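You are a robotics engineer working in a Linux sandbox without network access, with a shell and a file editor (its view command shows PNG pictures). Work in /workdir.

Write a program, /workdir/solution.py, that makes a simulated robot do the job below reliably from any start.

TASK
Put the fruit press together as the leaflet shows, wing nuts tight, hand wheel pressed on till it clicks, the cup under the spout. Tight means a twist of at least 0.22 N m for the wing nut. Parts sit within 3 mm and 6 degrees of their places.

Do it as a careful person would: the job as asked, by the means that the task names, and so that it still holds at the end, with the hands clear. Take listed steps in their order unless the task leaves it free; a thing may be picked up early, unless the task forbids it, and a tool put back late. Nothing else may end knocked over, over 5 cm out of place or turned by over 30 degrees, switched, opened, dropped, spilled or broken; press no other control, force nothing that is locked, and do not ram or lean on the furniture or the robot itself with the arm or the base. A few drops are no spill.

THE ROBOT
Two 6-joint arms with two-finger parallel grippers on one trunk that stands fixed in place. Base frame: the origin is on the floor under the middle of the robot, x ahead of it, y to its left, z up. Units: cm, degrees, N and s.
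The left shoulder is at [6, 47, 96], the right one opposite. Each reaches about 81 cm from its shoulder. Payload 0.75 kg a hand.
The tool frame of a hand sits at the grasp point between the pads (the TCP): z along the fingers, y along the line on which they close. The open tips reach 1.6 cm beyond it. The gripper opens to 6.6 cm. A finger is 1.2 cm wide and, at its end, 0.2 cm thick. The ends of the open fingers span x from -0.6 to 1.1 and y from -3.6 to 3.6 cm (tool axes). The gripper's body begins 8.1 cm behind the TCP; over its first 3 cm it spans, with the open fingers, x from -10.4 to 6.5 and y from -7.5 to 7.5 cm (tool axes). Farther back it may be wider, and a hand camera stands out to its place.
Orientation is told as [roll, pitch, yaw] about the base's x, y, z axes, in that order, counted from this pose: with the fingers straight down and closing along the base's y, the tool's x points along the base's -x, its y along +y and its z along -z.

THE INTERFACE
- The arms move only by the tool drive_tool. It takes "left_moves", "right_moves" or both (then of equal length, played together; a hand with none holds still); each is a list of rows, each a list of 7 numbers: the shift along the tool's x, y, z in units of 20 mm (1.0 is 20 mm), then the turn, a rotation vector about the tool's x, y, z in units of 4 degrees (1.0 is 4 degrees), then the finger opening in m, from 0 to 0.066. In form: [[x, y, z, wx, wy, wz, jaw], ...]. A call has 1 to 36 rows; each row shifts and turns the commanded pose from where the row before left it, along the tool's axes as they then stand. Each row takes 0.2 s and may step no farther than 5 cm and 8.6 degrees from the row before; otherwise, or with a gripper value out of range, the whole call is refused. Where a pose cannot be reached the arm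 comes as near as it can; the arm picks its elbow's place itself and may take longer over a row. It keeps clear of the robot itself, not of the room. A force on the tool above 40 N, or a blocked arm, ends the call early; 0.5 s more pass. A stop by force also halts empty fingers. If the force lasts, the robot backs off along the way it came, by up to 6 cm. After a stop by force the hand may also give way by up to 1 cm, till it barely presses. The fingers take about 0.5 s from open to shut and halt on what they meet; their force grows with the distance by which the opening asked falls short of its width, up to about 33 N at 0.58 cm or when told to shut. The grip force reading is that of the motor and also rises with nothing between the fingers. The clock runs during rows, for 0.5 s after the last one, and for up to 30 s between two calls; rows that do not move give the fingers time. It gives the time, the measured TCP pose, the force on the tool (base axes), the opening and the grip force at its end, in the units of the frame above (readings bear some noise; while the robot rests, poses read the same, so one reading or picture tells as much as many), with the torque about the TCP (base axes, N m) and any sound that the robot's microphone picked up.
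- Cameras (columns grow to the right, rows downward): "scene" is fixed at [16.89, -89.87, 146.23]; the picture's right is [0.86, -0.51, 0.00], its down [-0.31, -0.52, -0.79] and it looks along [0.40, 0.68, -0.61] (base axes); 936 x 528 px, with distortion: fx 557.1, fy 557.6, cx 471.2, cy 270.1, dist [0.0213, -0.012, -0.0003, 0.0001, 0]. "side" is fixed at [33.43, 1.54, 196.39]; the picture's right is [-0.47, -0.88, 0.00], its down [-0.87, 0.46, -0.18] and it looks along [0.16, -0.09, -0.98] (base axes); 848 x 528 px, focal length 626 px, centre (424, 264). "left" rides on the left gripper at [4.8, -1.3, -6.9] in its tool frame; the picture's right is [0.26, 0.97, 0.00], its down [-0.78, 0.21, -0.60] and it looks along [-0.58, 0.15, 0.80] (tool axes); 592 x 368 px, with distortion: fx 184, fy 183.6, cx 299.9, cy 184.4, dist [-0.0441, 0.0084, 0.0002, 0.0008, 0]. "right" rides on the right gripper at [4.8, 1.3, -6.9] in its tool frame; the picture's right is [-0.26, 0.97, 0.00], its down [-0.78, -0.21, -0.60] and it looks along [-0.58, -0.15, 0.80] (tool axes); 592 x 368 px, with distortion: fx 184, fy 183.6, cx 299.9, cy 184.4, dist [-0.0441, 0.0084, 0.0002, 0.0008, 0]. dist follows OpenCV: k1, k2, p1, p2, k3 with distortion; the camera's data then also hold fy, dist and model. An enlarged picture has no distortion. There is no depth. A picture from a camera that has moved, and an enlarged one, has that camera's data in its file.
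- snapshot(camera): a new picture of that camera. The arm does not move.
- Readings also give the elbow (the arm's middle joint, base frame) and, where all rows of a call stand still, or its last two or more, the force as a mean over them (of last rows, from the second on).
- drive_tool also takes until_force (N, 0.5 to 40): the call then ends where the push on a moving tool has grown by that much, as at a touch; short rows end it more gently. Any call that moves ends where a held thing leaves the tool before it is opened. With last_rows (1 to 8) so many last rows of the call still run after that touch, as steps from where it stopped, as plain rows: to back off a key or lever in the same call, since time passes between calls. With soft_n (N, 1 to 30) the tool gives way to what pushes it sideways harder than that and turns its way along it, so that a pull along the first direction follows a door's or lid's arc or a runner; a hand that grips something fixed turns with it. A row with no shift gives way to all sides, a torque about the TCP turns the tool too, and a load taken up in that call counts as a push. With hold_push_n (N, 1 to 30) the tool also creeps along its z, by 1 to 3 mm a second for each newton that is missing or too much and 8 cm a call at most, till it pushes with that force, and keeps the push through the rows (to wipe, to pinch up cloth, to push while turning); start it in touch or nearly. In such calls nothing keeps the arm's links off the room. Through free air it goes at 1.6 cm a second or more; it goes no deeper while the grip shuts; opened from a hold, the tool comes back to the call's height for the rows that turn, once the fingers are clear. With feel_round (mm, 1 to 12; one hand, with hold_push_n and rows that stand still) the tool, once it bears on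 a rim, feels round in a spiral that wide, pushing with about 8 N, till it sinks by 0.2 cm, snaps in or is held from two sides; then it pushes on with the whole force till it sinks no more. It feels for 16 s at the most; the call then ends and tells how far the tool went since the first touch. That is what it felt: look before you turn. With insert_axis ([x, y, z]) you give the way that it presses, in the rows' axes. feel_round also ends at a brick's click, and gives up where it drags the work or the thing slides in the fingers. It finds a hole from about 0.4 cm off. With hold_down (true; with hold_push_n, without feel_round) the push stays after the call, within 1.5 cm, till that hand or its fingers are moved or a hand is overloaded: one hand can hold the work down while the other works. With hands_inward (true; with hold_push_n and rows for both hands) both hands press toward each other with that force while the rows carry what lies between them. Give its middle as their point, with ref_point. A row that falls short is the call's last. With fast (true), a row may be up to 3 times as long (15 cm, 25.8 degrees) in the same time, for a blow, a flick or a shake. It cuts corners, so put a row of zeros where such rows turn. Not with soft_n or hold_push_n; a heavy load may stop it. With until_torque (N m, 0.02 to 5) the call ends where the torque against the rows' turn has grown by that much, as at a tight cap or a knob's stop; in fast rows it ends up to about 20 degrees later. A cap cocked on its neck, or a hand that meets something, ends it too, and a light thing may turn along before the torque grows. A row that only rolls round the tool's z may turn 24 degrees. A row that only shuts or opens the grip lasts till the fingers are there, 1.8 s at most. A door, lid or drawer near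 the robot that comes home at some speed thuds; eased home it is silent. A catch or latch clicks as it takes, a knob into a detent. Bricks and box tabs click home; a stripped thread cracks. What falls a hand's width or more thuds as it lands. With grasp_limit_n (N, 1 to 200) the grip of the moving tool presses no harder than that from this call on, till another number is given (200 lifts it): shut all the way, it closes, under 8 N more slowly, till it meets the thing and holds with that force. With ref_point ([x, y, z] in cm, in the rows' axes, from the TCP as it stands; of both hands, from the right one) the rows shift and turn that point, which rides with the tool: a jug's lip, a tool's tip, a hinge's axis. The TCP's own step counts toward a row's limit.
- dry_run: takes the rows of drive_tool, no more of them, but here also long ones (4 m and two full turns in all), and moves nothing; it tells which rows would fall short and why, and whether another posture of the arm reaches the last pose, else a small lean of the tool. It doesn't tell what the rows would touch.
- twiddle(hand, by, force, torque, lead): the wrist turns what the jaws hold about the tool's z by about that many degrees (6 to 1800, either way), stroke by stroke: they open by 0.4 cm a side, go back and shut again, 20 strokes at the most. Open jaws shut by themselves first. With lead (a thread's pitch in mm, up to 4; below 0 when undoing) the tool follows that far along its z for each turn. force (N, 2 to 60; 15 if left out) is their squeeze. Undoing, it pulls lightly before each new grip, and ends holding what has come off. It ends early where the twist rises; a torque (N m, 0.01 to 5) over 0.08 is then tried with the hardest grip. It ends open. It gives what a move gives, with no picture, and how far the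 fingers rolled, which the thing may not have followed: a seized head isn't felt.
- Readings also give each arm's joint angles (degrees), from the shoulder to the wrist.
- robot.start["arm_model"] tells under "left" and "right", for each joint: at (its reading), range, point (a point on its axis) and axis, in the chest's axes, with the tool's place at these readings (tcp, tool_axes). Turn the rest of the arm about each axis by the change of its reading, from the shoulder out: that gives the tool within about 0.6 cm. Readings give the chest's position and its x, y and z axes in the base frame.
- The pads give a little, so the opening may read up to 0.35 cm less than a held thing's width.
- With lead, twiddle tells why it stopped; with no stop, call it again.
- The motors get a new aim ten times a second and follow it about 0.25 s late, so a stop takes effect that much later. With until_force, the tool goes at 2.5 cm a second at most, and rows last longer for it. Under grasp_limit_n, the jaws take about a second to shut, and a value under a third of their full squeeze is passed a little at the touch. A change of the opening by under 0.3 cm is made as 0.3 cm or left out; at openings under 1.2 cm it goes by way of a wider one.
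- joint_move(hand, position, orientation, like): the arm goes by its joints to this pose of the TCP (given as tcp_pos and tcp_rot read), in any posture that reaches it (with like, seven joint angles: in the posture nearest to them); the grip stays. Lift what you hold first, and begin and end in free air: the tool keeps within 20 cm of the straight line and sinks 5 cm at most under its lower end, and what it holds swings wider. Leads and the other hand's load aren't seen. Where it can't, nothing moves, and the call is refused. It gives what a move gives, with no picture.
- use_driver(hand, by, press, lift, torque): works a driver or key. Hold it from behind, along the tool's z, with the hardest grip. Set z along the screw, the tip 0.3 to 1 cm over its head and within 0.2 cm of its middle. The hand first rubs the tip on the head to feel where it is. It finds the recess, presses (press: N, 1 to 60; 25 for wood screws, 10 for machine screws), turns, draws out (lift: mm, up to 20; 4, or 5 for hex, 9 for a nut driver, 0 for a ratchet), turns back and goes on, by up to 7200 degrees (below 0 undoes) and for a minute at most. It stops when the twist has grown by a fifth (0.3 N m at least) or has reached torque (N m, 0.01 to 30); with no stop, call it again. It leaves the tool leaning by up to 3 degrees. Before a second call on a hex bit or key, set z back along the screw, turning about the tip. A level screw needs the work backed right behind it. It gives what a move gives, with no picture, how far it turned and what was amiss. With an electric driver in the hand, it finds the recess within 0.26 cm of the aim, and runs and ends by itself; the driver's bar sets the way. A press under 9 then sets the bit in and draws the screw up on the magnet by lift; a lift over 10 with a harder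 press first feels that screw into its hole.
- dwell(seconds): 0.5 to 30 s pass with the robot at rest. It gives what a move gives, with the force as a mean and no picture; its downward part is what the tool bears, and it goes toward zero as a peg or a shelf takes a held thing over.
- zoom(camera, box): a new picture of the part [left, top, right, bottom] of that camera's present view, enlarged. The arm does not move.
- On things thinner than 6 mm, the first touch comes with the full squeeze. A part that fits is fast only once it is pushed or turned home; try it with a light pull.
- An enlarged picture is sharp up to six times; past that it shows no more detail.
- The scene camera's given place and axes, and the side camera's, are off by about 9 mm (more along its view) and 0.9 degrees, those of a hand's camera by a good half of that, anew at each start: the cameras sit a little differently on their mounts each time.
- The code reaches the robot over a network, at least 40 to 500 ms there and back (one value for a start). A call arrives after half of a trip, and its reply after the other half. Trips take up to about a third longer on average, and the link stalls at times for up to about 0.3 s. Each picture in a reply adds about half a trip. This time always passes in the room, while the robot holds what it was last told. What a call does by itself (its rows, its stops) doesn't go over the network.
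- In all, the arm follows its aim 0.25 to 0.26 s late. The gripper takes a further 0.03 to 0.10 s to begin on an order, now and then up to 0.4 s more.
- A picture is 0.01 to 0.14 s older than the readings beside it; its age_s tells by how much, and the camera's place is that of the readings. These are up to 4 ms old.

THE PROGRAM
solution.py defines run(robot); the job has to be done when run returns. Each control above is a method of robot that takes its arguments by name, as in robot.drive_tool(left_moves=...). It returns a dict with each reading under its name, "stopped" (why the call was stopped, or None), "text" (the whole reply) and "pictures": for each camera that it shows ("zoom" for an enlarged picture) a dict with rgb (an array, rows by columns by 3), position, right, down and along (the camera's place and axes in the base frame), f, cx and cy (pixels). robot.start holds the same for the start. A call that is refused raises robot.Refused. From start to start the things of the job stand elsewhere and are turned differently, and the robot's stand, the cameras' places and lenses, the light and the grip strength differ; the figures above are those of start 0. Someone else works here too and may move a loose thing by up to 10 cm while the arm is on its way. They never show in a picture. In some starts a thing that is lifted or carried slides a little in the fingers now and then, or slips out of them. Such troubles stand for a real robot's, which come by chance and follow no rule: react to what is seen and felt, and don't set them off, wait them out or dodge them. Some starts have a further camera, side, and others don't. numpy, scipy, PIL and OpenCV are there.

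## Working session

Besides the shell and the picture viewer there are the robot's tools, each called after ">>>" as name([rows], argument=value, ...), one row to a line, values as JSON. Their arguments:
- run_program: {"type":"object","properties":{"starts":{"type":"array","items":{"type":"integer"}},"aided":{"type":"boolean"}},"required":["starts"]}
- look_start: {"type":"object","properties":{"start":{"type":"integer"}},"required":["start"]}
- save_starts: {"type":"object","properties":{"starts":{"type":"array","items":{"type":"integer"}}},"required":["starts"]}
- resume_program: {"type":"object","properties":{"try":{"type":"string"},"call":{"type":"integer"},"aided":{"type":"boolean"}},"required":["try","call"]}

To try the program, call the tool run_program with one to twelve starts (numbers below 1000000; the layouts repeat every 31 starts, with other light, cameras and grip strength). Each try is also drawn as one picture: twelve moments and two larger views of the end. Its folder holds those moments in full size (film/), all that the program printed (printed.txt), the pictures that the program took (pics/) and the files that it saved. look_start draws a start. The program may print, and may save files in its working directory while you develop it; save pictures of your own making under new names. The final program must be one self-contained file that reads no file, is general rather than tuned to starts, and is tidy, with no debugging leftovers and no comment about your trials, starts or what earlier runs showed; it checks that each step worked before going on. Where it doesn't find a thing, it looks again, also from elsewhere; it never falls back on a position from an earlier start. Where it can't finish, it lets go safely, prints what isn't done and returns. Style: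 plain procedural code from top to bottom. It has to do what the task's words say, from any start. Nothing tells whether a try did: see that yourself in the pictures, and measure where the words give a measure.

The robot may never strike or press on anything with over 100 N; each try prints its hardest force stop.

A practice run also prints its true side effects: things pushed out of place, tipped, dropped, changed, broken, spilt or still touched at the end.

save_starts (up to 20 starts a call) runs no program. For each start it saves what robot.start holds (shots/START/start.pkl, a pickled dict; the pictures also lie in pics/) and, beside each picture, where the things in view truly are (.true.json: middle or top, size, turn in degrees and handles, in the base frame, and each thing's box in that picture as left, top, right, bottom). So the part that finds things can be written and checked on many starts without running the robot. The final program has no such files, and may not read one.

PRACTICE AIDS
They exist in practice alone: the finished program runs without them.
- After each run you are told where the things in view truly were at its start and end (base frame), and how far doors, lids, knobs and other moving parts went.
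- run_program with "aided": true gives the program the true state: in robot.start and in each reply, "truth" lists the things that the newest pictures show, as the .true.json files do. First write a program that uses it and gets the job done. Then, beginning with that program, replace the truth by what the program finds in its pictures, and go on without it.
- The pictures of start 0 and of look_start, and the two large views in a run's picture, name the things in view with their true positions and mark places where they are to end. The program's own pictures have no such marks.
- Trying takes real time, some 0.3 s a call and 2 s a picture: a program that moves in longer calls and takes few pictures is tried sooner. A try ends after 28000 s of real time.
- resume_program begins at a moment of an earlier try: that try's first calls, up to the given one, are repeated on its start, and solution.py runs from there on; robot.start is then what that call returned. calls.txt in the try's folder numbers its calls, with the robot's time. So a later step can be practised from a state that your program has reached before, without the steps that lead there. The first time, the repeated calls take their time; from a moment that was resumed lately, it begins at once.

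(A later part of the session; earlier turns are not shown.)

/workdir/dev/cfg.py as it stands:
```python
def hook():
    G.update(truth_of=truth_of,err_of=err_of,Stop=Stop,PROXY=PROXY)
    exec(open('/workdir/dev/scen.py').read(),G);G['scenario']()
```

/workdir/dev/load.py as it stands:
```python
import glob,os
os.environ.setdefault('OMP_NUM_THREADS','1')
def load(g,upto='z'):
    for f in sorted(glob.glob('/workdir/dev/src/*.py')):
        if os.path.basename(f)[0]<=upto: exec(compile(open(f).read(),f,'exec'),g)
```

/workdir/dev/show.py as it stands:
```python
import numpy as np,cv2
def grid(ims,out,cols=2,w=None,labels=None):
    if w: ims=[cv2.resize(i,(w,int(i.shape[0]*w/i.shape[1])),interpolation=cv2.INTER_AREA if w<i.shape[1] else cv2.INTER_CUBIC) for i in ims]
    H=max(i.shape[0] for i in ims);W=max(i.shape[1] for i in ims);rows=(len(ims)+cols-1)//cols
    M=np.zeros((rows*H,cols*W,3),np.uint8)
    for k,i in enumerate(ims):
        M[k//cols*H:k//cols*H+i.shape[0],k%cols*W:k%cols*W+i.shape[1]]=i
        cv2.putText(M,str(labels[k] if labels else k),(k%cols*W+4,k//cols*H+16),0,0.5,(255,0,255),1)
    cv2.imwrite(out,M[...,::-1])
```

```bash
cd /workdir/dev; cat src/d_parts.py src/e_state.py; cat scen.py
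```

```text
# ---------------------------------------------------------------- the press and its parts

TABLE = 74.0
TRAY_FLOOR, POCKET_TOP, POCKET_RADIUS = 5.53, 7.45, 5.525
POST_Y, POST_TOP, COLUMN_TOP = 9.8, 20.12, 11.79
PAD_X, PAD_TOP = -12.19, 0.23
HOOP_HOME, YOKE_HOME = 13.45, 15.58
STAVE_LENGTH, SLEEVE_LENGTH, BEAM_LOW, BEAM_TOP, PIN_FOOT, PIN_TOP = 9.0, 6.0, 2.21, 3.54, 9.3, 10.6
RACK_FLOOR, RACK_DEPTH, STAVE_ROUNDING = 0.8, 1.73, 0.15
RACK_SLOTS = [at(5.2 * k, 0, RACK_FLOOR) for k in range(-2, 3)]
SIDEWAYS = pose(turns(0, 90))


def base_solids():
    solids = [drum(8.48, 5.28, TRAY_FLOOR, marked=False), drum(8.48, 5.28, 6.79, bore=8.07), circle(8.07, TRAY_FLOOR),
              drum(3.48, 0, PAD_TOP, PAD_X), box(PAD_X + 3.3, 0, -0.87, 0.87, 0, PAD_TOP),
              box(-11.16, -8.2, -1.05, 1.05, 5.28, TRAY_FLOOR)]
    for k in range(10):
        solids += [box(r, r + 0.29, -0.85, 0.85, TRAY_FLOOR, POCKET_TOP, at(yaw=18 + 36 * k)) for r in (4.61, 6.15)]
        solids += [prism([(5.4, -0.22), (6.28, -0.5), (6.28, 0.5), (5.4, 0.22)], TRAY_FLOOR, 7.4, at(yaw=36 * k))]
    for side in (1, -1):
        y = side * POST_Y
        solids += [drum(0.4, COLUMN_TOP, POST_TOP, 0, y), drum(1.29, 6.6, COLUMN_TOP, 0, y, r_top=1.09),
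                   box(-1.3, 1.3, y - 1.3, y + 1.3, 0.6, 6.6), box(-4.29, 4.29, y - 1.56, y + 1.56, 0, 0.6),
                   box(-11.16, -8.2, side * 1.05, side * 1.48, 5.28, 6.66)]
    return solids


def dropped(kind, R):
    """Poses of the part turned by R, with its middle over the origin and its lowest point at height zero."""
    return pose(R, -(R @ kind.middle) * [1, 1, 0] - Z * (R[..., 2, :] @ kind.skin.T).min(-1, keepdims=True))


def part(name, solids, colour, spots, rests=(np.eye(4),), falls=(), swing=180, weight=0.3):
    """spots show the part's colour and the halo beside them does not; rests are its ways to lie, and the turns in falls lead to more."""
    m = model(*solids, name=name, colour=colour, spots=np.array(spots, float), swing=swing, weight=weight, righting=None)
    m.rests = [*rests, *[dropped(m, rot(turn)) for turn in falls]]
    halo = np.vstack([m.spots + apply(at(yaw=a), X * r) for r in (1, 1.7, 2.6, 3.5) for a in range(0, 360, 30)])
    halo = halo[np.abs(distance(m, halo) - 1.1) < 0.4]
    m.halo = halo[np.random.default_rng(0).permutation(len(halo))[:16]]
    return m


def ring(r, z, n=8):
    return [(r * np.cos(a), r * np.sin(a), z) for a in (np.arange(n) + 0.5) * 2 * np.pi / n]


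def rack_solids():
    return [box(-12.76, 12.76, -3.38, 3.38, 0, 0.75)] + [box(-12.76, 12.76, y, y + 0.84, 0.75, 2.53) for y in (0.63, -1.47)]


def stave_solid(place=np.eye(4)):
    return box(-1.356, 1.356, -0.456, 0.456, 0.044, STAVE_LENGTH - 0.044, place)


WING = [(0.8, 0.0), (1.72, 0.85), (1.75, 2.07), (1.32, 2.22), (0.62, 1.1)]
FLAT, PRONE = at(0, 0.9, 0.84) @ SIDEWAYS, at(0, 0.9, 1.26) @ pose(turns(0, 118.6))
BASE = part('base', base_solids(), 'green', ring(7.5, 6, 6) + [(0, 0, 5.5), (-10.5, 0, 6), (PAD_X - 2, 0, 0)] +
            [(x, side * POST_Y, z) for side in (1, -1) for x, z in ((-3, 0), (3, 0), (0, 10))], swing=30)
LEAFLET = part('leaflet', [prism([(0, 0.7), (18, 0), (15, 26.6)], -21, 21, SIDEWAYS, marked=False),
                           line((0, -21, 0.7), (0, 21, 0.7)), line((15, -21, 26.6), (15, 21, 26.6)),
                           line((0, -21, 0.7), (15, -21, 26.6)), line((0, 21, 0.7), (15, 21, 26.6))],
               'pale', [(15 * s, y, 0.7 + 26 * s) for s in (0.03, 0.3, 0.6) for y in (-20, -10, 0, 10, 20)], swing=20)
RACK = part('rack', rack_solids(), 'slate', [(x, y, 0.7) for x in (-11, -4, 4, 11) for y in (-2.4, 2.4)])
FULL_RACK = part('rack', rack_solids() + [stave_solid(slot) for slot in RACK_SLOTS], 'slate', RACK.spots)
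STAVE = part('stave', [stave_solid()], 'oak', [(0, 0, z) for z in (3, 4.5, 6, 7.5, 8.5)],
             (np.eye(4), at(0, 4.5, 0.5) @ SIDEWAYS, at(-4.5, 0, 1.4) @ pose(turns(1, 90))))
STRAINER = part('strainer', [drum(4.41, 0, 0.2), drum(0.79, 0.2, 3.0)], 'pale', ring(4, 0.2) + ring(2, 0.2, 4), falls=[142 * X], weight=1.2)
HOOP = part('hoop', [drum(6.6, 0, 1.5, bore=4.76)], 'pale', ring(5.7, 1.5, 12), falls=[180 * X], weight=1.1)
SLEEVE = part('sleeve', [drum(1.0, 0, SLEEVE_LENGTH, bore=0.44)], 'pale', ring(0.72, SLEEVE_LENGTH, 6),
              (np.eye(4), at(0, 3, 1) @ SIDEWAYS))
YOKE = part('yoke', [box(-11.37, 11.37, -1.29, 1.29, BEAM_LOW, BEAM_TOP), drum(1.59, 2.18, 4.15), drum(4.47, 0, 0.5),
                     drum(0.63, 0.5, 8.92), drum(0.9, 8.92, PIN_FOOT), drum(0.47, PIN_FOOT, PIN_TOP),
                     circle(0.46, BEAM_TOP, POST_Y), circle(0.46, BEAM_TOP, -POST_Y)],
            'red', [(x, 0, 3) for x in (-10.8, -8, -5.5, -3, 3, 5.5, 8, 10.8)], falls=[(111, 10, 0), (111, -10, 0)], weight=4.7)
NUT = part('nut', [drum(0.84, 0, 1.1, bore=0.48)] + [prism(WING, -0.23, 0.23, at(yaw=a) @ SIDEWAYS) for a in (0, 180)],
           'brass', [(x, 0, z) for x, z in ((-1.4, 1.5), (-1, 0.8), (0, 0.5), (1, 0.8), (1.4, 1.5))],
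           (FLAT, FLAT @ at(yaw=20), FLAT @ at(yaw=-20), PRONE, np.eye(4), at(z=2.22) @ pose(turns(0, 180))))
WHEEL = part('wheel', [drum(4.43, 0.51, 1.07, bore=3.87, marked=False), circle(4.15, 0.79, flank=0.46), circle(4.15, 0.79, flank=-0.46),
                       drum(1.3, 0, 2.43), circle(1.3, 1.36)] + [box(1.2, 3.9, -0.34, 0.34, 0.61, 1.0, at(yaw=90 * k)) for k in range(4)],
             'red', ring(4.15, 0.8, 12) + [(0, 0, 2)], falls=[180 * X], weight=1.7)
CUP = part('cup', [drum(2.6, 0, 3.74, bore=2.51, marked=False), drum(2.74, 3.74, 3.88, bore=2.51), drum(2.6, 0, 0.1, marked=False),
                   circle(2.6, 0), circle(2.51, 0.1)] + [line((0, 0, 0), (0, 0, 3.74), (r, r)) for r in (2.6, -2.6)],
           'enamel', ring(1.2, 3, 6), falls=[180 * X, 88 * X])
BUILT = model(drum(6.6, TRAY_FLOOR, 15), box(-1.3, 1.3, -11.4, 11.4, COLUMN_TOP, POST_TOP), drum(1.5, POST_TOP, YOKE_HOME + PIN_TOP))
ELBOW_ROOM = model(drum(11, 0, 1))

# ---------------------------------------------------------------- the robot's own shape


def finger(side, opening):
    def section(x0, x1, y0, y1, z):
        return [(x, side * (opening / 2 + y), z) for x, y in ((x0, y0), (x1, y0), (x1, y1), (x0, y1))]

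    tip, knee = section(-0.11, 0.85, -0.03, 0.18, 1.59), section(-1.98, 2.0, 0.47, 2.32, -3.8)
    root, foot = section(-2.6, 3.0, 0.5, 2.9, -4.9), section(-2.0, 2.5, 0.5, 3.0, -7.8)
    return [loft(tip, knee, marked=False), loft(knee, root, marked=False), loft(root, foot, marked=False),
            line(tip[0], tip[1]), line(tip[0], knee[0]), line(tip[2], knee[2])]


@lru_cache(maxsize=None)
def fingers(opening):
    return model(*finger(1, opening), *finger(-1, opening))


PALM = model(*[box(*size, marked=False) for size in (
    (-2, 2, -7.7, 7.7, -10.4, -7.8), (-3.7, 3.6, -3, 3, -10.6, -8.1), (-2.7, 2.7, -2.9, 2.9, -22, -10.5))])
MOUNT = model(box(-12.2, -6, -2.3, 2.3, -14.8, -9.6, marked=False), box(-6, -3, -2, 2, -14.5, -11.5, marked=False))
LENS = model(box(3, 6.6, -2.5, 2.5, -9.6, -7.2, marked=False))
HAND_CORNERS = np.vstack([PALM.corners, MOUNT.corners, LENS.corners])
FORE = model(drum(3.5, 0, FOREARM + 1, marked=False), drum(5.5, -2, 15, marked=False))
HOUSING = model(drum(5.5, 19, 28, marked=False))
UPPER = model(drum(5.5, 0, UPPER_ARM + 2, marked=False))
TRUNK = model(box(-20, 19, -62, 62, 60, 84, marked=False), box(-8, 8, -6, 6, 84, 170, marked=False))
TABLE_TOP = model(box(-25, 47, -68, 68, -5, 0, marked=False))
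WALL = model(box(-70, 60, 69, 80, -10, 80, marked=False))


# ---------------------------------------------------------------- what is known of the room
# One Kalman filter holds the errors of the cameras' mounts, of the arms' readings and of every thing's pose.

world = Record()
JOINT_ERROR = [0.7, 0.7, 0.7, 2.0, 2.0, 2.0]
JOINT_SLACK = np.array([0.1, 0.16, 0.16, 0.45, 0.45, 0.45])
STANDING = [1.5, 1.5, 0.02, 0.1, 0.1, 8.0]


def reserve(sigma):
    slot = slice(len(world.x), len(world.x) + len(sigma))
    world.x = np.r_[world.x, np.zeros(len(sigma))]
    world.P = np.pad(world.P, (0, len(sigma)))
    world.P[slot, slot] = np.diag(np.square(sigma))
    return slot


def new_thing(kind, T, sigma, hand=None):
    thing = Record(kind=kind, slot=reserve(np.zeros(6)), seated=False)
    reseat(thing, T, sigma, hand)
    return thing


def reseat(thing, T, sigma, hand=None):
    """Start the thing's estimate afresh; T and sigma are in the room's axes, or in the tool's of a hand."""
    thing.T, thing.hand = T, hand
    world.x[thing.slot] = world.P[thing.slot] = world.P[:, thing.slot] = 0
    world.P[thing.slot, thing.slot] = np.diag(np.square(sigma))


def tie(thing, carrier, T, sigma):
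    """Start the thing's estimate afresh at the pose T on the carrier, off by sigma in the carrier's axes."""
    reseat(thing, place(carrier) @ T, np.zeros(6))
    J, own = sway(carrier, thing.T[:3, 3]), np.kron(np.eye(2), place(carrier)[:3, :3]) * sigma
    shared = J @ world.P
    world.P[thing.slot], world.P[:, thing.slot] = shared, shared.T
    world.P[thing.slot, thing.slot] = shared @ J.T + own @ own.T


def doubt(thing, sigma):
    """Widen the thing's estimate by nudges about its origin or, if it is held, about the TCP."""
    spread = about(np.eye(6), own_pose(thing)[:3, 3] * bool(thing.hand)) * sigma
    world.P[thing.slot, thing.slot] += spread @ spread.T


def lose(thing):
    """The thing is no longer where it was thought to be; it has to be looked for round there."""
    reseat(thing, place(thing), STANDING)
    thing.seated = False
    world.things.remove(thing)
    world.lost.append(thing)
    for arm in world.arms:
        arm.held = None if arm.held is thing else arm.held


def true_joints(arm, stance=None):
    return (stance[arm.name][0] if stance else arm.q) + world.x[arm.error] + world.x[arm.slack]


def tool_pose(arm, stance=None):
    return shifted(forward(arm, true_joints(arm, stance)), world.x[arm.stand])


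def own_pose(thing):
    return nudged(thing.T, world.x[thing.slot])


def place(thing, stance=None):
    return tool_pose(thing.hand, stance) @ own_pose(thing) if thing.hand else own_pose(thing)


def sway(thing, centre, stance=None):
    """How a point fixed to the thing is nudged by each number of the filter."""
    J = np.zeros((6, len(world.x)))
    own, carrier = np.eye(6), np.eye(4)
    if thing.hand:
        arm, carrier = thing.hand, tool_pose(thing.hand, stance)
        J[:, arm.error] = J[:, arm.slack] = about(jacobian(arm, true_joints(arm, stance)), centre - carrier[:3, 3])
        J[:3, arm.stand] = np.eye(3)
        own = np.kron(np.eye(2), carrier[:3, :3])
    J[:, thing.slot] = about(own, centre - apply(carrier, own_pose(thing)[:3, 3]))
    return J


def about(nudges, lever):
    return np.vstack([nudges[:3] + np.radians(np.cross(nudges[3:].T, lever)).T, nudges[3:]])


def loosen(arm, travel):
    """The play in the joints is known less well the farther they have moved."""
    kept = np.exp(-(travel + 0.2 * travel.max()) / 60)
    world.x[arm.slack] *= kept
    world.P[arm.slack] *= kept[:, None]
    world.P[:, arm.slack] *= kept
    world.P[arm.slack, arm.slack] += np.diag(JOINT_SLACK ** 2 * (1 - kept ** 2))


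def arm_shapes(arm, q, opening):
    upper, fore, tool = [shifted(T, world.x[arm.stand]) for T in links(arm, q)]
    return [(fingers(round(opening, 1)), tool), (PALM, tool), (MOUNT, tool), (LENS, tool), (FORE, fore), (UPPER, upper), (HOUSING, fore)]


def shapes_of(things, stance=None):
    return [(thing.kind, place(thing, stance)) for thing in things]


def camera_pose(picture):
    axes = np.array([picture['right'], picture['down'], picture['along']]).T
    return pose(Rotation.from_matrix(axes).as_matrix(), picture['position'])


def set_up(robot):
    start = robot.start
    world.robot, world.x, world.P = robot, np.zeros(0), np.zeros((0, 0))
    world.arms, world.cameras, world.things, world.lost, world.failures = [], [], [], [], []
    world.random = np.random.default_rng(0)
    for name, side in (('right', 1), ('left', -1)):
        shoulder = np.add(start['chest position'], start['arm_model'][name]['point'][1])
        arm = Record(name=name, mirror=np.array([side, 1, 1, side, 1, side]), shoulder=shoulder, held=None, bias=np.zeros(6), astray=False,
                     error=reserve(JOINT_ERROR), slack=reserve(JOINT_SLACK), stand=reserve([0.25, 0.25, 0.25]))
        arm.q, arm.opening, arm.jaw = read_joints(arm, start), start[name + '_finger_gap'], 6.6
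        arm.fingers = new_thing(None, np.eye(4), [0.03, 0.03, 0.03, 0.1, 0.1, 0.1], arm)
        world.arms.append(arm)
    for name, picture in start['pictures'].items():
        arm = next((arm for arm in world.arms if arm.name == name), None)
        if arm:
            mount = inverse(forward(arm, arm.q)) @ camera_pose(picture)
            camera = arm.camera = new_thing(None, mount, [0.35, 0.35, 0.35, 0.4, 0.4, 0.4], arm)
        else:
            camera = new_thing(None, camera_pose(picture), [0.8, 0.8, 0.8, 0.7, 0.7, 0.7])
        camera.name, camera.lens, camera.tables = name, lens_of(picture), []
        world.cameras.append(camera)


def lens_of(picture):
    return Record(f=np.array([picture['f'], picture.get('fy', picture['f'])]), size=np.array(picture['rgb'].shape[1::-1]),
                  centre=np.array([picture['cx'], picture['cy']]) - 0.5, dist=picture.get('dist'))
# scenario tests: overturned and propped parts
def th(kind): return [t for t in world.things if t.kind is kind and not t.seated][0]
def flip(kind,tips=(0,15,30,40,48,56,64),rise=0.3):
    thing=th(kind);source=resting_spot(kind,place(thing));best=NO_WAY
    yaw,tip,spin=[g.ravel() for g in np.meshgrid(range(0,360,20),tips,range(0,360,15))]
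    tipped=dropped(kind,turns(2,yaw)@turns(0,180-tip)@turns(2,spin))
    takes=[m.grip for arm in world.arms for m in choices(thing,[source],count=60,arms=[arm])]
    for stop in islice(free_places(thing,[choices(thing,[kind.seat()],count=5)]),6):
        over=spot(shifted(tipped,stop.homes[0][:3,3]+Z*rise),[Z*1.5,Z*3],(tip/12)**2,grips=takes,finish=tip_over)
        best=min(best,best_move(thing,[over,source],best.cost),key=lambda m:m.cost)
    log('MOVE flip',kind.name,best.cost,best is not NO_WAY and lean(best.put.spot.places[best.put.index]))
    try: carry(best,False)
    except Setback as e: log('SAY flip',e)
    recover(thing)
def drop(kind,way,places):
    thing=th(kind);source=resting_spot(kind,place(thing));best=NO_WAY
    for T in places:
        over=spot([T@at(yaw=a)@kind.rests[way]@S for a in (0,180) for S in kind.alike],[Z*1.5,Z*3],finish=tip_over)
        best=min(best,best_move(thing,[over,source],best.cost),key=lambda m:m.cost)
    log('MOVE drop',kind.name,best.cost)
    if best is NO_WAY: return
    try: carry(best,False)
    except Setback as e: log('SAY drop',e)
    recover(thing,True)
def recover(thing,lift=False):
    kind=thing.kind
    for _ in range(4):
        try:
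            tidy_up(kind)
            if thing not in world.things: log('SAY not found');return
            T=place(thing);log('MOVE state',kind.name,middle_of(thing),f'lean {lean(T):.0f}',truth_of(thing),err_of(thing))
            if kind.righting and lean(T)>60:
                m=righting_move(thing,kind.seat());log('MOVE righting',m.cost,m is not NO_WAY and (gname(m.grip),round(lean(m.put.spot.places[m.put.index]))))
                if m is NO_WAY: return
                carry(m,False)
            elif lift:
                m=relay(thing,resting_spot(kind,T),kind.seat(*([5] if kind is STAVE else [])),choices(thing,[kind.seat(*([5] if kind is STAVE else []))],count=5),np.inf);log('MOVE aside',m.cost)
                if m is NO_WAY: return
                carry(m,False);inspect(thing,2.5*SETTLING);log('MOVE done',truth_of(thing));return
            else: log('MOVE done');return
        except Setback as e: log('SAY recover',e)
def by_rack(dx,dy,z,yaw=0):
    return [place(r)@at(sx*dx,sy*dy,z,yaw) for r in world.things if r.kind is RACK for sx in (1,-1) for sy in (1,-1)]
def by_foot(dx,dy,z,yaw=0):
    return [place(world.base)@at(dx,sy*dy,z,yaw) for sy in (1,-1)]
SC=[lambda:flip(WHEEL),lambda:flip(HOOP),lambda:flip(STRAINER,(15,30,40,48,56,64),1.0),lambda:flip(CUP,(0,15,30,40,48),1.0),lambda:flip(YOKE,(64,70,78,86),1.0),
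    lambda:(drop(HOOP,0,by_rack(16.5,2,3.2)),drop(CUP,0,by_rack(9,4.3,1.6))),
    lambda:(drop(WHEEL,0,by_rack(15.3,0,3.0)),drop(STRAINER,0,by_rack(5,5.6,2.0))),
    lambda:(drop(NUT,0,by_rack(9,3.0,1.6)),drop(STAVE,1,by_rack(14.6,0,3.2,90))),
    lambda:(flip(WHEEL),flip(HOOP))]
def scenario():
    for k in range(len(SC)):
        try: os.mkdir(f'/tmp/scen/{k}')
        except OSError: continue
        log('MOVE scenario',k);set_up(PROXY[0]);survey();SC[k]();raise Stop
```

```bash
cd /workdir/dev; cat lg.py rv.py; cat harness.py | head -150
```

```text
# usage: lg.py run from to [maxchars]  : condensed log between call numbers
import sys,glob,re
d=sorted(glob.glob('/workdir/runs/*'+sys.argv[1]))[-1];a,b=(int(sys.argv[2]),int(sys.argv[3])) if len(sys.argv)>3 else (0,99999)
brief=len(sys.argv)<=3;out=[];last=None
for l in open(d+'/log.txt').read().split('\n'):
    m=re.match(r'\[(\d+)\]',l)
    if not m: 
        if l.strip(): out.append(l[:200])
        continue
    if not a<=int(m[1])<=b or ' search ' in l and 'S' not in sys.argv: continue
    if brief and not re.search('SAY|MOVE|LOSE|LOCATE|TEXT|REFUSED|END|Trace|ASIDE',l): continue
    l=re.sub(r'\(the readings are.*|; the commanded pose.*| open [\d. ]+$|trying again: ','',l);l=re.sub(r'\[ +','[',re.sub(' +',' ',l))
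    if l==last: continue
    last=l;out.append(l[:190])
print(d,*out,sep='\n')
# recorded looks: load_rec(path) restores the world before the look; usage: rv.py run from to [cols w] -> pics/tmp.jpg
from harness import *
from show import grid
import io
DEV.log=open('/dev/null','w');DEV.bad=False
def recs(run,a=0,b=99999,kind='*'):
    d=sorted(glob.glob('/workdir/runs/*'+run))[-1]
    return sorted([f for f in glob.glob(d+f'/rec/*_{kind}.pkl') if a<=int(os.path.basename(f).split('_')[0])<=b],key=lambda f:int(os.path.basename(f).split('_')[0]))
def unslim(s):
    cam=next(c for c in world.cameras if c.name==s.camera);rgb=cv2.imdecode(s.png,1)
    v=G['_mv'](cam,dict(rgb=rgb,f=1,cx=0,cy=0));v.lens,v.stance,v.rgb,v.things,v.n=s.lens,s.stance,rgb,[],0;return v
def load_rec(f,views=True):
    r=Record(**U_(open(f,'rb')).load());w,r.args=U_(io.BytesIO(r.state)).load();vars(world).update(w);r.n=int(os.path.basename(f).split('_')[0]);r.name=f.split('/')[-3][9:]+':'+str(r.n)
    if views: r.views=[unslim(s) for s in r.views]
    return r
def dots(im,v,things,col):
    for t in things:
        P,D=visible_marks(t,v.camera,v.lens,v.stance,500)
        for u in project(v.lens,apply(inverse(place(v.camera,v.stance)),P)): cv2.circle(im,(int(u[0]*16),int(u[1]*16)),14,col,-1,cv2.LINE_AA,4)
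if __name__=='__main__':
    ims=[];lab=[]
    for f in recs(sys.argv[1],int(sys.argv[2]),int(sys.argv[3])):
        r=load_rec(f);x0=world.x
        for v in r.views:
            if os.environ.get('K') and v.camera.name not in os.environ['K'].split(','): continue
            im=v.rgb.copy();th=[r.args[0]] if r.args[0].kind else []
            if not os.environ.get('RAW') and f.endswith('look.pkl'):
                world.x=x0;dots(im,v,th,(255,0,255));world.x=r.after[0];dots(im,v,th,(0,255,0))
            ims.append(im);lab.append(f'{r.n} {v.camera.name} {r.stack[-2]} {r.result}')
    grid(ims[:12],'/workdir/pics/tmp.jpg',cols=int(sys.argv[4]) if len(sys.argv)>4 else 3,w=int(sys.argv[5]) if len(sys.argv)>5 else 500,labels=lab[:12])
# development harness: logging, overlays, checkpoints
from load import load
load(globals())
import pickle,time,os,sys,glob,traceback,builtins
np.set_printoptions(precision=2,suppress=True,linewidth=200)
G=globals();DEV=Record(n=0,pic=0,t0=time.time(),log=None,views=[],save=True,truth={},reply=None)
def log(*a):
    if DEV.log is None: DEV.log=open('log.txt','a')
    builtins.print(f'[{DEV.n}]',*[np.round(x,2) if isinstance(x,(float,np.floating,np.ndarray)) else x for x in a],file=DEV.log,flush=True)
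NAMED={k:v for k,v in G.items() if isinstance(v,Record) and hasattr(v,'planes')}
NAMED['NO_WAY']=NO_WAY
class P_(pickle.Pickler):
    def persistent_id(s,o):
        if isinstance(o,Record):
            for k,v in NAMED.items():
                if o is v: return k
        if isinstance(o,Proxy): return 'robot'
        if isinstance(o,Record) and hasattr(o,'take'): return 'move'
class U_(pickle.Unpickler):
    def persistent_load(s,k): return NAMED.get(k)
    def find_class(s,m,n): return Record if n in('Record','SimpleNamespace') else super().find_class(m,n)
def checkpoint(label,extra=None):
    with open(f'ck_{DEV.n}.pkl','wb') as f: P_(f).dump((vars(world),DEV.n,extra))
    log('== CHECKPOINT',label,f'real {time.time()-DEV.t0:.0f} cpu {time.process_time():.0f} mem {__import__("resource").getrusage(0).ru_maxrss//1000}')
def restore(path,robot=None):
    w,DEV.n,extra=U_(open(path,'rb')).load();vars(world).update(w);world.robot=robot;[vars(a).setdefault('bias',np.zeros(6)) for a in world.arms];return extra
class Proxy:
    def __init__(s,r): s._r=r;s.start=r.start;s.Refused=r.Refused
    def __getattr__(s,k):
        def f(**a):
            try: r=getattr(s._r,k)(**a)
            except s._r.Refused as e: log('REFUSED',k,str(e)[:200]);raise
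            DEV.n+=1;DEV.reply=r
            if 'truth' in r and k in('zoom','snapshot'): DEV.truth=r['truth']
            if k not in('zoom','snapshot'):
                h=a.get('hand') or ('left' if 'left_moves' in a else 'right')
                builtins.print(DEV.n,round(r['t'],1),'<'.join(f.name for f in traceback.extract_stack()[-3:-10:-1] if f.name not in('w','<lambda>','drive','follow','<listcomp>'))[:50],h[0],r[h+'_tcp_pos'],r[h+'_tcp_rot'],'F',r[h+'_ft_force'],r[h+'_ft_torque'],r[h+'_finger_gap'],r['stopped'] or '',file=open('readings.txt','a'))
            head='\n'.join(l for l in r['text'].split('\n') if not l.startswith(('t:','left_','right_','chest','left joints allow','right joints allow','stops so far')))
            if k not in('zoom','snapshot') and (r['stopped'] or head.strip()): log('TEXT',k,r['stopped'],head[:400].replace('\n',' | '))
            return r
        return f
DEV.verbose=False
_mv=make_view
def make_view(camera,picture):
    flush();v=_mv(camera,picture);v.rgb=picture['rgb'];v.n=DEV.n;v.things=[];DEV.views.append(v);return v
def draw(v,things,scale=1):
    im=v.rgb.copy() if scale==1 else cv2.resize(v.rgb,None,fx=scale,fy=scale,interpolation=cv2.INTER_CUBIC)
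    for t in things:
        P,D=visible_marks(t,v.camera,v.lens,v.stance,600)
        uv=project(v.lens,apply(inverse(place(v.camera,v.stance)),P))
        for u in (uv+0.5)*scale-0.5: cv2.circle(im,(int(u[0]*16),int(u[1]*16)),10,(255,0,255),-1,cv2.LINE_AA,4)
    return im
def flush():
    DEV.views.clear()
_measure=measure
def measure(thing,view):
    f=_measure(thing,view)
    if f and DEV.fits: log('  fit',view.camera.name,f'f{view.lens.f[0]:.0f}',thing.kind.name if thing.kind else 'fingers',f.count,f'q{f.quality:.2f} s{f.surprise:.1f}',f.nudge)
    return f
DEV.fits=False
_fit=fit
def fit(thing,view,*a):
    r=_fit(thing,view,*a)
    if DEV.save and hasattr(view,'rgb') and DEV.fits:
        view.things.append(thing);os.makedirs('ov',exist_ok=True)
        cv2.imwrite(f'ov/{view.n}.jpg',draw(view,view.things)[...,::-1],[1,88])
    return r
def gname(g): return f"{round(np.degrees(np.arccos(np.clip(-g.T[2,2],-1,1))))}{'w' if g.width>2.7 else ''}{'^' if g.T[2,0]>0.01 else ''}"
def inventory():
    for t in world.things: log(' ',t.kind.name,place(t)[:3,3],round(heading(place(t)[:,0])),'seated'*t.seated)
def guarded(f,robot):
    try: f(Proxy(robot))
    except Exception: log(traceback.format_exc());print(traceback.format_exc()[-600:])
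    log(f'END real {time.time()-DEV.t0:.0f} cpu {time.process_time():.0f}')
_fb=find_base
def find_base(views):
    with open('views.pkl','wb') as f: P_(f).dump((vars(world),DEV.n,views))
    return _fb(views)
_search=search
def search(kind,views,area=WORK_AREA,ways=(0,),propped=False):
    t0=time.process_time();R=_search(kind,views,area,ways,propped)
    if kind is not BASE: log(' search',kind.name,len(views),'|'.join(f'{T[0,3]:.1f},{T[1,3]:.1f},{T[2,3]:.1f} {heading(T[:,0]):.0f} s{q:.2f}' for T,q in R[:2]),f'{time.process_time()-t0:.1f}s')
    return R
_fit2=fit
def fit(thing,view,*a):
    r=_fit2(thing,view,*a)
    if r is False and DEV.bad and hasattr(view,'rgb') and thing.kind:
        os.makedirs('bad',exist_ok=True);f=DEV.last;n=f'bad/{view.n}_{view.camera.name}_{thing.kind.name}'
        log('  misfit',view.camera.name,thing.kind.name,f.count,f'q{f.quality:.2f} s{f.surprise:.1f}',f.nudge)
        x,P=world.x,world.P;believe(f);cv2.imwrite(n+'.jpg',draw(view,[thing])[...,::-1],[1,85]);world.x,world.P=x,P
    return r
DEV.bad=True
_measure2=measure
def measure(thing,view):
    DEV.last=_measure2(thing,view);return DEV.last
```

```bash
cd /workdir/dev; python lg.py 065_start1021 | head -80; ls ../runs/065_start1021/rec | head -80; diff src_v13/j_look.py src/j_look.py
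```

```text
/workdir/runs/065_start1021
[0] MOVE scenario 7
[79] PEER LOCATE nut False [49.79 -22.1 74.84]
[79] MOVE drop nut 4.72
[107] LOSE nut [46.31 -33.54 76.44]
[139] LOCATE nut True [34.03 18.12 74.84]
[146] LOCATE nut True [53.32 -17.34 76.22]
[146] MOVE state nut [53.32 -17.34 75.11] lean 180 
[146] MOVE aside inf
[146] MOVE drop stave 2.35
[172] LOSE stave [49.87 -52.51 77.7 ]
[183] LOSE stave [49.01 -37.35 74.79]
[188] LOSE stave [48.74 -42.58 74.81]
[194] LOSE stave [49.07 -47.77 74.81]
[206] LOCATE stave True [47.35 -46.68 83.87]
[216] LOCATE stave True [46.48 -32.16 80.33]
[231] LOCATE stave True [48.96 -30.88 74.5 ]
[261] LOCATE stave True [49.43 -42.79 74.6 ]
[261] MOVE state stave [48.68 -47.05 79.59] lean 162 truth[48.9 -48.3 78.3] est[48.68 -47.05 79.59] err[-1.11 1.22 1.34] tilt 58/18
[261] MOVE aside 4.62
[266] SAY recover the stave has shifted
[281] LOSE stave [49.23 -44.12 74.79]
[288] LOCATE stave True [51.27 -49.71 74.5 ]
[288] MOVE state stave [49.03 -47.98 79.34] lean 174 truth[48.9 -48.3 78.3] est[49.03 -47.98 79.34] err[-0.61 0.25 1.1 ] tilt 58/6
[288] MOVE aside 4.68
[296] SAY recover the stave has shifted
[302] MOVE state stave [49.92 -47.59 79.27] lean 176 truth[48.9 -48.3 78.3] est[49.92 -47.59 79.27] err[0.39 0.65 1.02] tilt 58/4
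[302] MOVE aside 4.72
[312] LOSE stave [48.14 -48.15 83.77]
[312] SAY recover the stave is not where it was
[331] LOCATE stave True [48.73 -44.55 82. ]
[331] MOVE state stave [49.39 -47.8 78.96] lean 133 truth[48.9 -48.3 78.3] est[49.39 -47.8 78.96] err[-0.17 0.39 0.7 ] tilt 58/47
[331] MOVE aside 4.87
[335] SAY recover the stave has shifted
[335] END real 937 cpu 241
111_look.pkl
150_look.pkl
154_look.pkl
159_look.pkl
163_look.pkl
176_look.pkl
178_look.pkl
182_look.pkl
183_look.pkl
187_look.pkl
188_look.pkl
193_look.pkl
265_look.pkl
268_look.pkl
270_look.pkl
272_look.pkl
277_look.pkl
280_look.pkl
292_look.pkl
295_look.pkl
298_look.pkl
300_look.pkl
306_look.pkl
310_look.pkl
311_look.pkl
314_look.pkl
318_look.pkl
334_look.pkl
83_look.pkl
87_look.pkl
94_look.pkl
98_look.pkl
9a10
> FLAT_ON_TABLE, PROPPED = [0.45, 0.45, 0.02, 0.1, 0.1, 8], [0.45, 0.45, 0.3, 4, 4, 8]
173a175,187
> def best_guess(thing, views, rough, ways, others):
>     """How the thing lies near the rough pose, on the table or propped on the others: its pose, score and standard deviations."""
>     kind = thing.kind
>     area = apply(rough, kind.middle)[:2] + [[-3, -3], [3, 3]]
>     guesses = [(*search(kind, views, area, [way])[0], FLAT_ON_TABLE) for way in ways]
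>     if len(ways) == 1:
>         return guesses[0]
>     for way in ways if clearance([(kind, rough)], others, 1.5) < 1.5 else []:
>         T, score = search(kind, views, area, [way], True)[0]
>         guesses += [(T, score - 0.2, PROPPED)] if abs(clearance([(kind, T)], others, 0.5, -0.5)) < 0.5 else []
>     return max(guesses, key=lambda guess: guess[1] + 3 * agreement(thing, guess[0], views, guess[2]))
> 
> 
183,185c197,201
<         close = [take_view(camera, frame) for camera in world.cameras if sees(camera, spots) > 0.7] or views
<         guesses = [search(kind, close, T[:2, 3] + [[-3, -3], [3, 3]], [way])[0] for way in ways]
<         T, score = max(guesses, key=lambda guess: wary and guess[1] + 3 * agreement(thing, guess[0], close))
---
>         shares = [sees(camera, spots) for camera in world.cameras]
>         close = [take_view(camera, frame) for camera, share in zip(world.cameras, shares) if share > min(0.7, max(shares) - 0.1) > 0.25]
>         if not close:
>             continue
>         T, score, sigma = best_guess(thing, close, T, ways, others)
187c203
<         reseat(thing, T, STANDING * np.array([0.3, 0.3, 1, 1, 1, 1]))
---
>         reseat(thing, T, sigma)
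189c205
<         verdicts = [fit(thing, view, (0.6 if view.camera.hand else 0.5) if wary else 0.42) for view in close]
---
>         verdicts = [fit(thing, view, (0.6 if view.camera.hand else 0.5) if wary and not kind.righting else 0.42) for view in close]
```

```bash
cd /workdir/dev; python lg.py 065_start1021 0 79 S | head -80; ls ../runs/065_start1021/; cat full.py
```

```text
/workdir/runs/065_start1021
[0] MOVE scenario 7
[24] misfit left base 350 q0.37 s1.1 [0.87 2.14 -1.06 1.62 0.17 1.84]
[24] misfit left base 350 q0.38 s0.8 [-0.02 -0.06 0.02 0.14 0.05 -0.02]
[24] search leaflet 10 73.4,-18.8,74.0 4 s1.30|73.0,-13.6,74.0 3 s0.67 6.4s
[24] search rack 10 49.1,-42.8,74.0 93 s0.89|48.7,19.6,74.0 87 s0.87 6.7s
[26] search rack 2 49.1,-42.7,74.0 -86 s0.77|48.8,-37.4,74.0 94 s0.54 1.0s
[26] misfit left rack 350 q0.43 s1.5 [0.21 0. 0.07 -0.1 -0.17 0.32]
[26] misfit left rack 350 q0.48 s1.3 [0.13 -0.03 -0.1 0.11 -0.02 0.2 ]
[26] search rack 10 48.1,19.8,74.0 87 s0.90|48.0,14.7,74.0 88 s0.72 7.4s
[27] search rack 1 48.1,19.4,74.0 -91 s0.86|48.3,24.5,74.0 -92 s0.78 0.5s
[27] search yoke 10 63.6,10.3,74.0 -94 s1.10|64.0,15.4,74.0 82 s0.51 7.7s
[29] search yoke 2 63.6,10.2,74.0 85 s0.75|64.0,6.7,74.0 83 s0.48 1.0s
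[29] misfit side yoke 350 q0.17 s3.0 [-0.22 0.17 -0.01 0.08 0.06 0.11]
[29] misfit scene yoke 350 q0.17 s0.3 [0. 0.02 0.02 0. -0.02 -0.03]
[29] misfit side yoke 350 q0.21 s1.9 [-0.13 -0.06 -0.04 -0.01 0.04 -0. ]
[29] misfit right yoke 350 q0.19 s1.9 [-0.11 0. -0.06 -0.04 0.05 -0.01]
[29] misfit right yoke 350 q0.25 s0.8 [0.04 0.04 0.02 0.02 -0.03 -0. ]
[29] misfit right yoke 350 q0.22 s2.8 [-0.2 0.14 -0.06 -0.04 0.05 -0.04]
[29] misfit right yoke 350 q0.34 s4.1 [-0.3 0.18 -0.08 -0.02 0.11 -0.04]
[29] misfit left yoke 350 q0.11 s1.6 [-0.1 0.06 -0.02 -0.02 0.03 -0.01]
[29] misfit left yoke 350 q0.19 s2.1 [-0.17 0.15 -0.04 0. 0.11 -0.01]
[29] misfit left yoke 350 q0.27 s3.9 [-0.28 0.1 -0.07 -0.02 0.06 -0.07]
[29] misfit left yoke 350 q0.30 s3.7 [-0.23 0.35 -0.08 -0.04 0.15 -0.13]
[29] search wheel 10 31.1,-20.2,74.0 126 s1.23|34.9,-13.2,74.0 4 s0.31 3.2s
[31] search wheel 2 31.1,-20.2,74.0 35 s1.75|35.9,-22.2,74.0 107 s0.28 0.6s
[31] misfit left wheel 350 q0.42 s1.1 [-0.02 0.03 -0.03 0.03 -0.03 -0.02]
[31] search hoop 10 63.2,-36.9,74.0 -72 s1.49 2.9s
[34] search hoop 3 63.0,-37.0,74.0 7 s1.45 0.8s
[34] search strainer 10 35.3,30.0,74.0 -175 s1.71|63.6,10.5,74.0 35 s0.61 2.7s
[35] search strainer 1 35.3,29.9,74.0 34 s1.49|32.1,31.4,74.0 12 s0.26 0.3s
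[35] misfit left strainer 56 q0.39 s0.8 [0.01 0.06 0.03 0.02 0. 0.65]
[35] search cup 10 40.5,-1.1,74.0 114 s1.40|74.2,-15.5,74.0 -49 s0.48 3.4s
[36] search cup 1 40.4,-1.0,74.0 138 s1.57|45.5,-0.3,74.0 -27 s0.32 0.3s
[36] misfit right cup 343 q0.42 s0.9 [0.01 -0.01 0. 0.01 -0. -0.08]
[36] search nut 10 50.0,-62.6,74.8 -118 s0.63|50.1,-16.3,74.8 -94 s0.54 3.7s
[39] search nut 3 50.0,-62.6,74.8 -118 s1.05|50.3,-55.8,74.8 -137 s0.35 0.9s
[39] search nut 10 50.2,-16.3,74.8 -94 s0.54|33.9,18.0,74.8 106 s0.50 3.3s
[40] search nut 1 50.6,-15.0,74.8 -81 s0.56|45.9,-22.5,74.8 148 s0.36 0.4s
[40] misfit scene nut 94 q0.25 s2.7 [1.11 -0.1 0. 0. -0. 12.48]
[41] search nut 1 33.7,17.1,74.8 105 s0.41|34.2,21.0,74.8 -68 s0.04 0.3s
[45] search nut 2 32.2,-23.6,74.8 -145 s0.48|27.7,-21.1,74.8 150 s0.46 0.5s
[45] misfit scene nut 93 q0.29 s0.9 [-0.31 -0.12 -0. -0. 0. -3.78]
[45] misfit right nut 110 q0.27 s1.9 [-0.59 -0.82 -0.03 -0.2 0.18 3.95]
[45] search sleeve 10 56.9,42.9,74.0 -41 s1.30|35.7,-44.1,74.0 47 s1.25 3.2s
[48] search sleeve 3 56.8,42.8,74.0 155 s1.17|52.6,37.5,74.0 -73 s0.20 0.8s
[48] search sleeve 10 35.8,-44.1,74.0 -18 s1.24|75.3,-19.1,74.0 -147 s0.50 3.1s
[50] search sleeve 2 35.8,-44.1,74.0 40 s1.03|38.0,-40.8,74.0 102 s0.23 0.7s
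[53] search nut 1 61.3,2.9,74.8 -30 s0.25|58.6,7.8,74.8 10 s0.22 0.3s
[56] search nut 1 69.4,9.2,74.8 165 s0.29|65.3,21.5,74.8 13 s0.28 0.3s
[59] search nut 1 52.7,-18.3,74.8 -164 s0.35|57.6,-13.0,74.8 -29 s0.27 0.3s
[60] search nut 1 49.9,-22.3,74.8 -179 s0.32|52.1,-17.7,74.8 38 s0.29 0.2s
[60] misfit right nut 80 q0.40 s2.2 [0.65 0.99 0.13 0.51 -0.18 -0.64]
[63] search nut 1 47.2,-54.3,74.8 1 s0.31|50.1,-56.1,74.8 69 s0.21 0.3s
[66] search nut 1 40.2,-44.5,74.8 -125 s0.23|42.6,-40.6,74.8 -86 s0.18 0.3s
[69] search nut 1 52.7,32.2,74.8 -55 s0.26|59.5,30.1,74.8 -133 s0.20 0.3s
[72] search nut 1 53.9,57.7,74.8 -54 s0.21|62.7,58.9,74.8 -128 s0.17 0.3s
[75] search nut 1 53.5,-22.6,74.8 -163 s0.45|50.9,-16.6,74.8 51 s0.38 0.3s
[78] search nut 3 53.9,-22.2,74.8 -151 s0.52|47.3,-17.0,74.8 19 s0.46 0.7s
[78] misfit scene nut 118 q0.30 s2.1 [0.04 -0.12 0. -0. 0. 16.38]
[78] misfit right nut 121 q0.19 s2.1 [0. 1.11 0.1 0.54 -0.01 4.73]
[78] misfit side nut 114 q0.38 s1.9 [-0.28 0.63 -0. 0. 0. -9.63]
[79] search nut 1 49.8,-22.1,74.8 61 s0.32|51.2,-17.2,74.8 89 s0.30 0.2s
[79] misfit right nut 84 q0.25 s1.8 [-0.78 0.68 0.18 0.41 0.51 -0.17]
[79] PEER LOCATE nut False [49.79 -22.1 74.84]
[79] base [50.51 -9.97 73.97] 0 
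[79] leaflet [73.38 -18.76 74. ] 4 
[79] rack [48.99 -42.39 74. ] -86 
[79] stave [48.07 -32.2 74.82] -86 
[79] stave [48.41 -37.39 74.81] -86 
[79] stave [48.74 -42.58 74.81] -86 
[79] stave [49.07 -47.77 74.81] -86 
[79] stave [49.4 -52.96 74.8 ] -86 
[79] rack [48.32 19.64 73.98] -92 
[79] stave [48.55 29.84 74.79] -92 
[79] stave [48.38 24.64 74.79] -92 
[79] stave [48.21 19.45 74.79] -92 
[79] stave [48.04 14.25 74.79] -92 
[79] stave [47.87 9.05 74.79] -92 
[79] yoke [64.23 9.1 74. ] 86 
bad
calls.txt
ck_79.pkl
film
film.png
log.txt
pics
printed.txt
readings.txt
rec
solution.py
views.pkl
# dev runner: the whole job with logs and checkpoints
import harness
from harness import *
from show import grid
def wrap_(name,before=None,after=None):
    f=G[name]
    def w(*a,**k):
        if before: before(*a,**k)
        r=f(*a,**k)
        if after: after(r,*a,**k)
        return r
    G[name]=w
def shots(p,r=3,cams=None,th=()):
    ims=[]
    for c in cams or world.cameras:
        if sees(c,ball(p,1.5))>0.1:
            v=take_view(c,ball(p,r));ims.append(draw(v,th) if th else v.rgb)
    if ims: grid(ims,f'shot_{DEV.n}.jpg',cols=2,w=700)
def truth_of(thing):
    c=apply(place(thing),thing.kind.middle)
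    L=[t for t in DEV.truth or [] if thing.kind.name in t['name'] and 'centre' in t]
    if not L: return ''
    t=min(L,key=lambda t:norm(np.array(t['centre'])-c));return f"truth{np.array(t['centre'])} est{c}"
def say(*a): log('SAY',*a);print(*a)
G['print']=say
wrap_('choose_move',after=lambda r,*a:(lambda m,last:log(f'MOVE {m.thing.kind.name} {m.arm.name} {gname(m.grip)} cost {m.cost:.1f}',place(m.thing)[:2,3],'direct' if last else f'relay {m.put.spot.places[0][:2,3]}','askew',np.round([m.put.spot.costs[m.put.index],lean(m.put.spot.places[m.put.index])],1),'gc',round(m.grip.cost,1),'open',m.take.opening,m.put.opening))(*r))
wrap_('hold',before=lambda arm,thing,grip:log('  held',arm.opening,gap(inverse(grip),inverse(tool_pose(arm))@place(thing))))
wrap_('peck',after=lambda r,m,*a:log('  peck',r,miss_of(m)))
wrap_('lower',after=lambda r,m:log('  lower',r,miss_of(m),DEV.reply[m.arm.name+'_ft_force']))
wrap_('inspect',after=lambda r,t,*p:log('  inspect',t.kind.name,(inverse(place(world.base))@place(t))[:3,3],f'lean {lean(place(t)):.1f}',err_of(t)))
def err_of(thing):
    B=place(world.base);N=at(*(np.round(B[:2,3]/5)*5),74);c=apply(N@inverse(B)@place(thing),thing.kind.middle)
    L=[t for t in DEV.truth or [] if thing.kind.name in t['name'] and 'centre' in t]
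    if not L: return ''
    t=min(L,key=lambda t:norm(np.array(t['centre'])-c));return f"err{c-t['centre']} tilt {t.get('tilt')}/{abs(wrap(lean(place(thing)),180)):.0f}"
wrap_('look_at_seat',after=lambda r,m,c:log('  seat look',r,*[v.camera.name for v in DEV.rec],'doubt',widest_doubt(m),err_of(m.thing)))
import io
DEV.rec=[]
_tv=G['take_view']
def tv_(camera,points=None):
    v=_tv(camera,points);DEV.rec.append(v);return v
G['take_view']=tv_
def slim(v): return Record(camera=v.camera.name,lens=v.lens,stance=v.stance,png=cv2.imencode('.png',v.rgb,[16,1])[1])
def recorded(name):
    f=G[name]
    def w(*a,**k):
        b=io.BytesIO();P_(b).dump(({k:v for k,v in vars(world).items()},[x for x in a if not(isinstance(x,list) and x and hasattr(x[0],'image'))]));n=DEV.n;DEV.rec=[]
        given=[v for x in a if isinstance(x,list) and x and hasattr(x[0],'image') for v in x]
        r=f(*a,**k)
        if DEV.rec and cfg.get('REC',True) and (name=='look' or DEV.step>1):
            os.makedirs('rec',exist_ok=True)
            st=[fr.name for fr in traceback.extract_stack() if fr.name not in('w','<lambda>')][-5:]
            with open(f'rec/{n}_{name}.pkl','wb') as o: P_(o).dump(dict(state=b.getvalue(),views=[slim(v) for v in DEV.rec],given=[slim(v) for v in given],truth=DEV.truth,stack=st,result=r,after=(world.x,np.diag(world.P).copy())))
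        return r
    G[name]=w
recorded('look');recorded('find')
class Slim(P_):
    pass
wrap_('reconsider',after=lambda r,t,v:t.kind is NUT and log('  nut pose',place(t)[:3,3],f'lean {lean(place(t)):.0f} roll {np.degrees(np.arcsin(place(t)[2,0])):.0f} yaw {heading(place(t)[:3,0]):.0f}'))
wrap_('start_thread',after=lambda r,*a:log('  thread',r))
wrap_('press_home',after=lambda r,*a:log('  click',r))
wrap_('lose',before=lambda t:log('  LOSE',t.kind.name,place(t)[:3,3]))
wrap_('locate',after=lambda r,t:log('  LOCATE',t.kind.name,r,place(t)[:3,3]))
wrap_('shove',before=lambda m:log('  SHOVE MOVE',m.arm.name,m.take.spot.path[-1]))
wrap_('rake',before=lambda *a:log('  RAKE MOVE'))
wrap_('peer_round',after=lambda r,t,*a:log('  PEER LOCATE',t.kind.name,r,place(t)[:3,3]))
wrap_('put_aside',before=lambda a:log('  PUT ASIDE'))
wrap_('swing',after=lambda r,arm,side,az,h,jaw,**k:DEV.swings.append(f'{az:.0f}:{r:.2f}' + (f'/{arm.opening:.2f}' if not jaw else 'o')))
DEV.swings=[]
def once(name):
    """finished top-level calls are remembered so that a resumed run skips them"""
    f=G[name]
    def w(*a,**k):
        if DEV.inside: return f(*a,**k)
        DEV.step+=1
        if DEV.step<=len(DEV.done): return DEV.done[DEV.step-1]
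        if DEV.step>DEV.stop: raise Stop
        DEV.inside=True
        try: r=f(*a,**k)
        finally:
            DEV.inside=False
            if DEV.swings: log('  swings',' '.join(DEV.swings));DEV.swings.clear()
        DEV.done.append(r)
        if name=='survey': inventory();log('lost',[t.kind.name for t in world.lost])
        checkpoint(f'{DEV.step} {name}',DEV.done)
        return r
    G[name]=w
class Stop(Exception): pass
DEV.step=0;DEV.done=[];DEV.inside=False;DEV.stop=999
for n in ('survey','pocket_order','install','tighten'): once(n)
cfg={};exec(open('/workdir/dev/cfg.py').read(),globals(),cfg)
PROXY=[]
def main(robot):
    PROXY.append(robot)
    if robot.start['t']>1:
        DEV.reply=robot.start
        G['set_up']=lambda r:None
        DEV.done=restore(cfg['CK'],robot)
    DEV.stop=cfg.get('STOP',999);DEV.fits=cfg.get('FITS',False)
    G['STEPS']=[(n,G[f.__name__] if f.__name__!='w' else f,*d) for n,f,*d in G['STEPS'] if not any(x in n for x in cfg.get('SKIP',()))]
    with suppress(Stop):
        if 'hook' in cfg: cfg['hook']()
        harness.run(robot)
def run(robot): guarded(main,robot)
wrap_('gone_in',after=lambda r,m:m.thing.kind is STAVE and log('  GONE' if r else '  NOT GONE MOVE',miss_of(m),f'entry {entry_of(m):.2f} lean {lean(place(m.thing)):.1f}',err_of(m.thing)))
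_cm=G['choose_move']
def cm_(kind,*a):
    try: return _cm(kind,*a)
    except Setback:
        with open(f'stuck_{DEV.n}.pkl','wb') as f: P_(f).dump((vars(world),DEV.n,kind.name))
        raise
G['choose_move']=cm_
```

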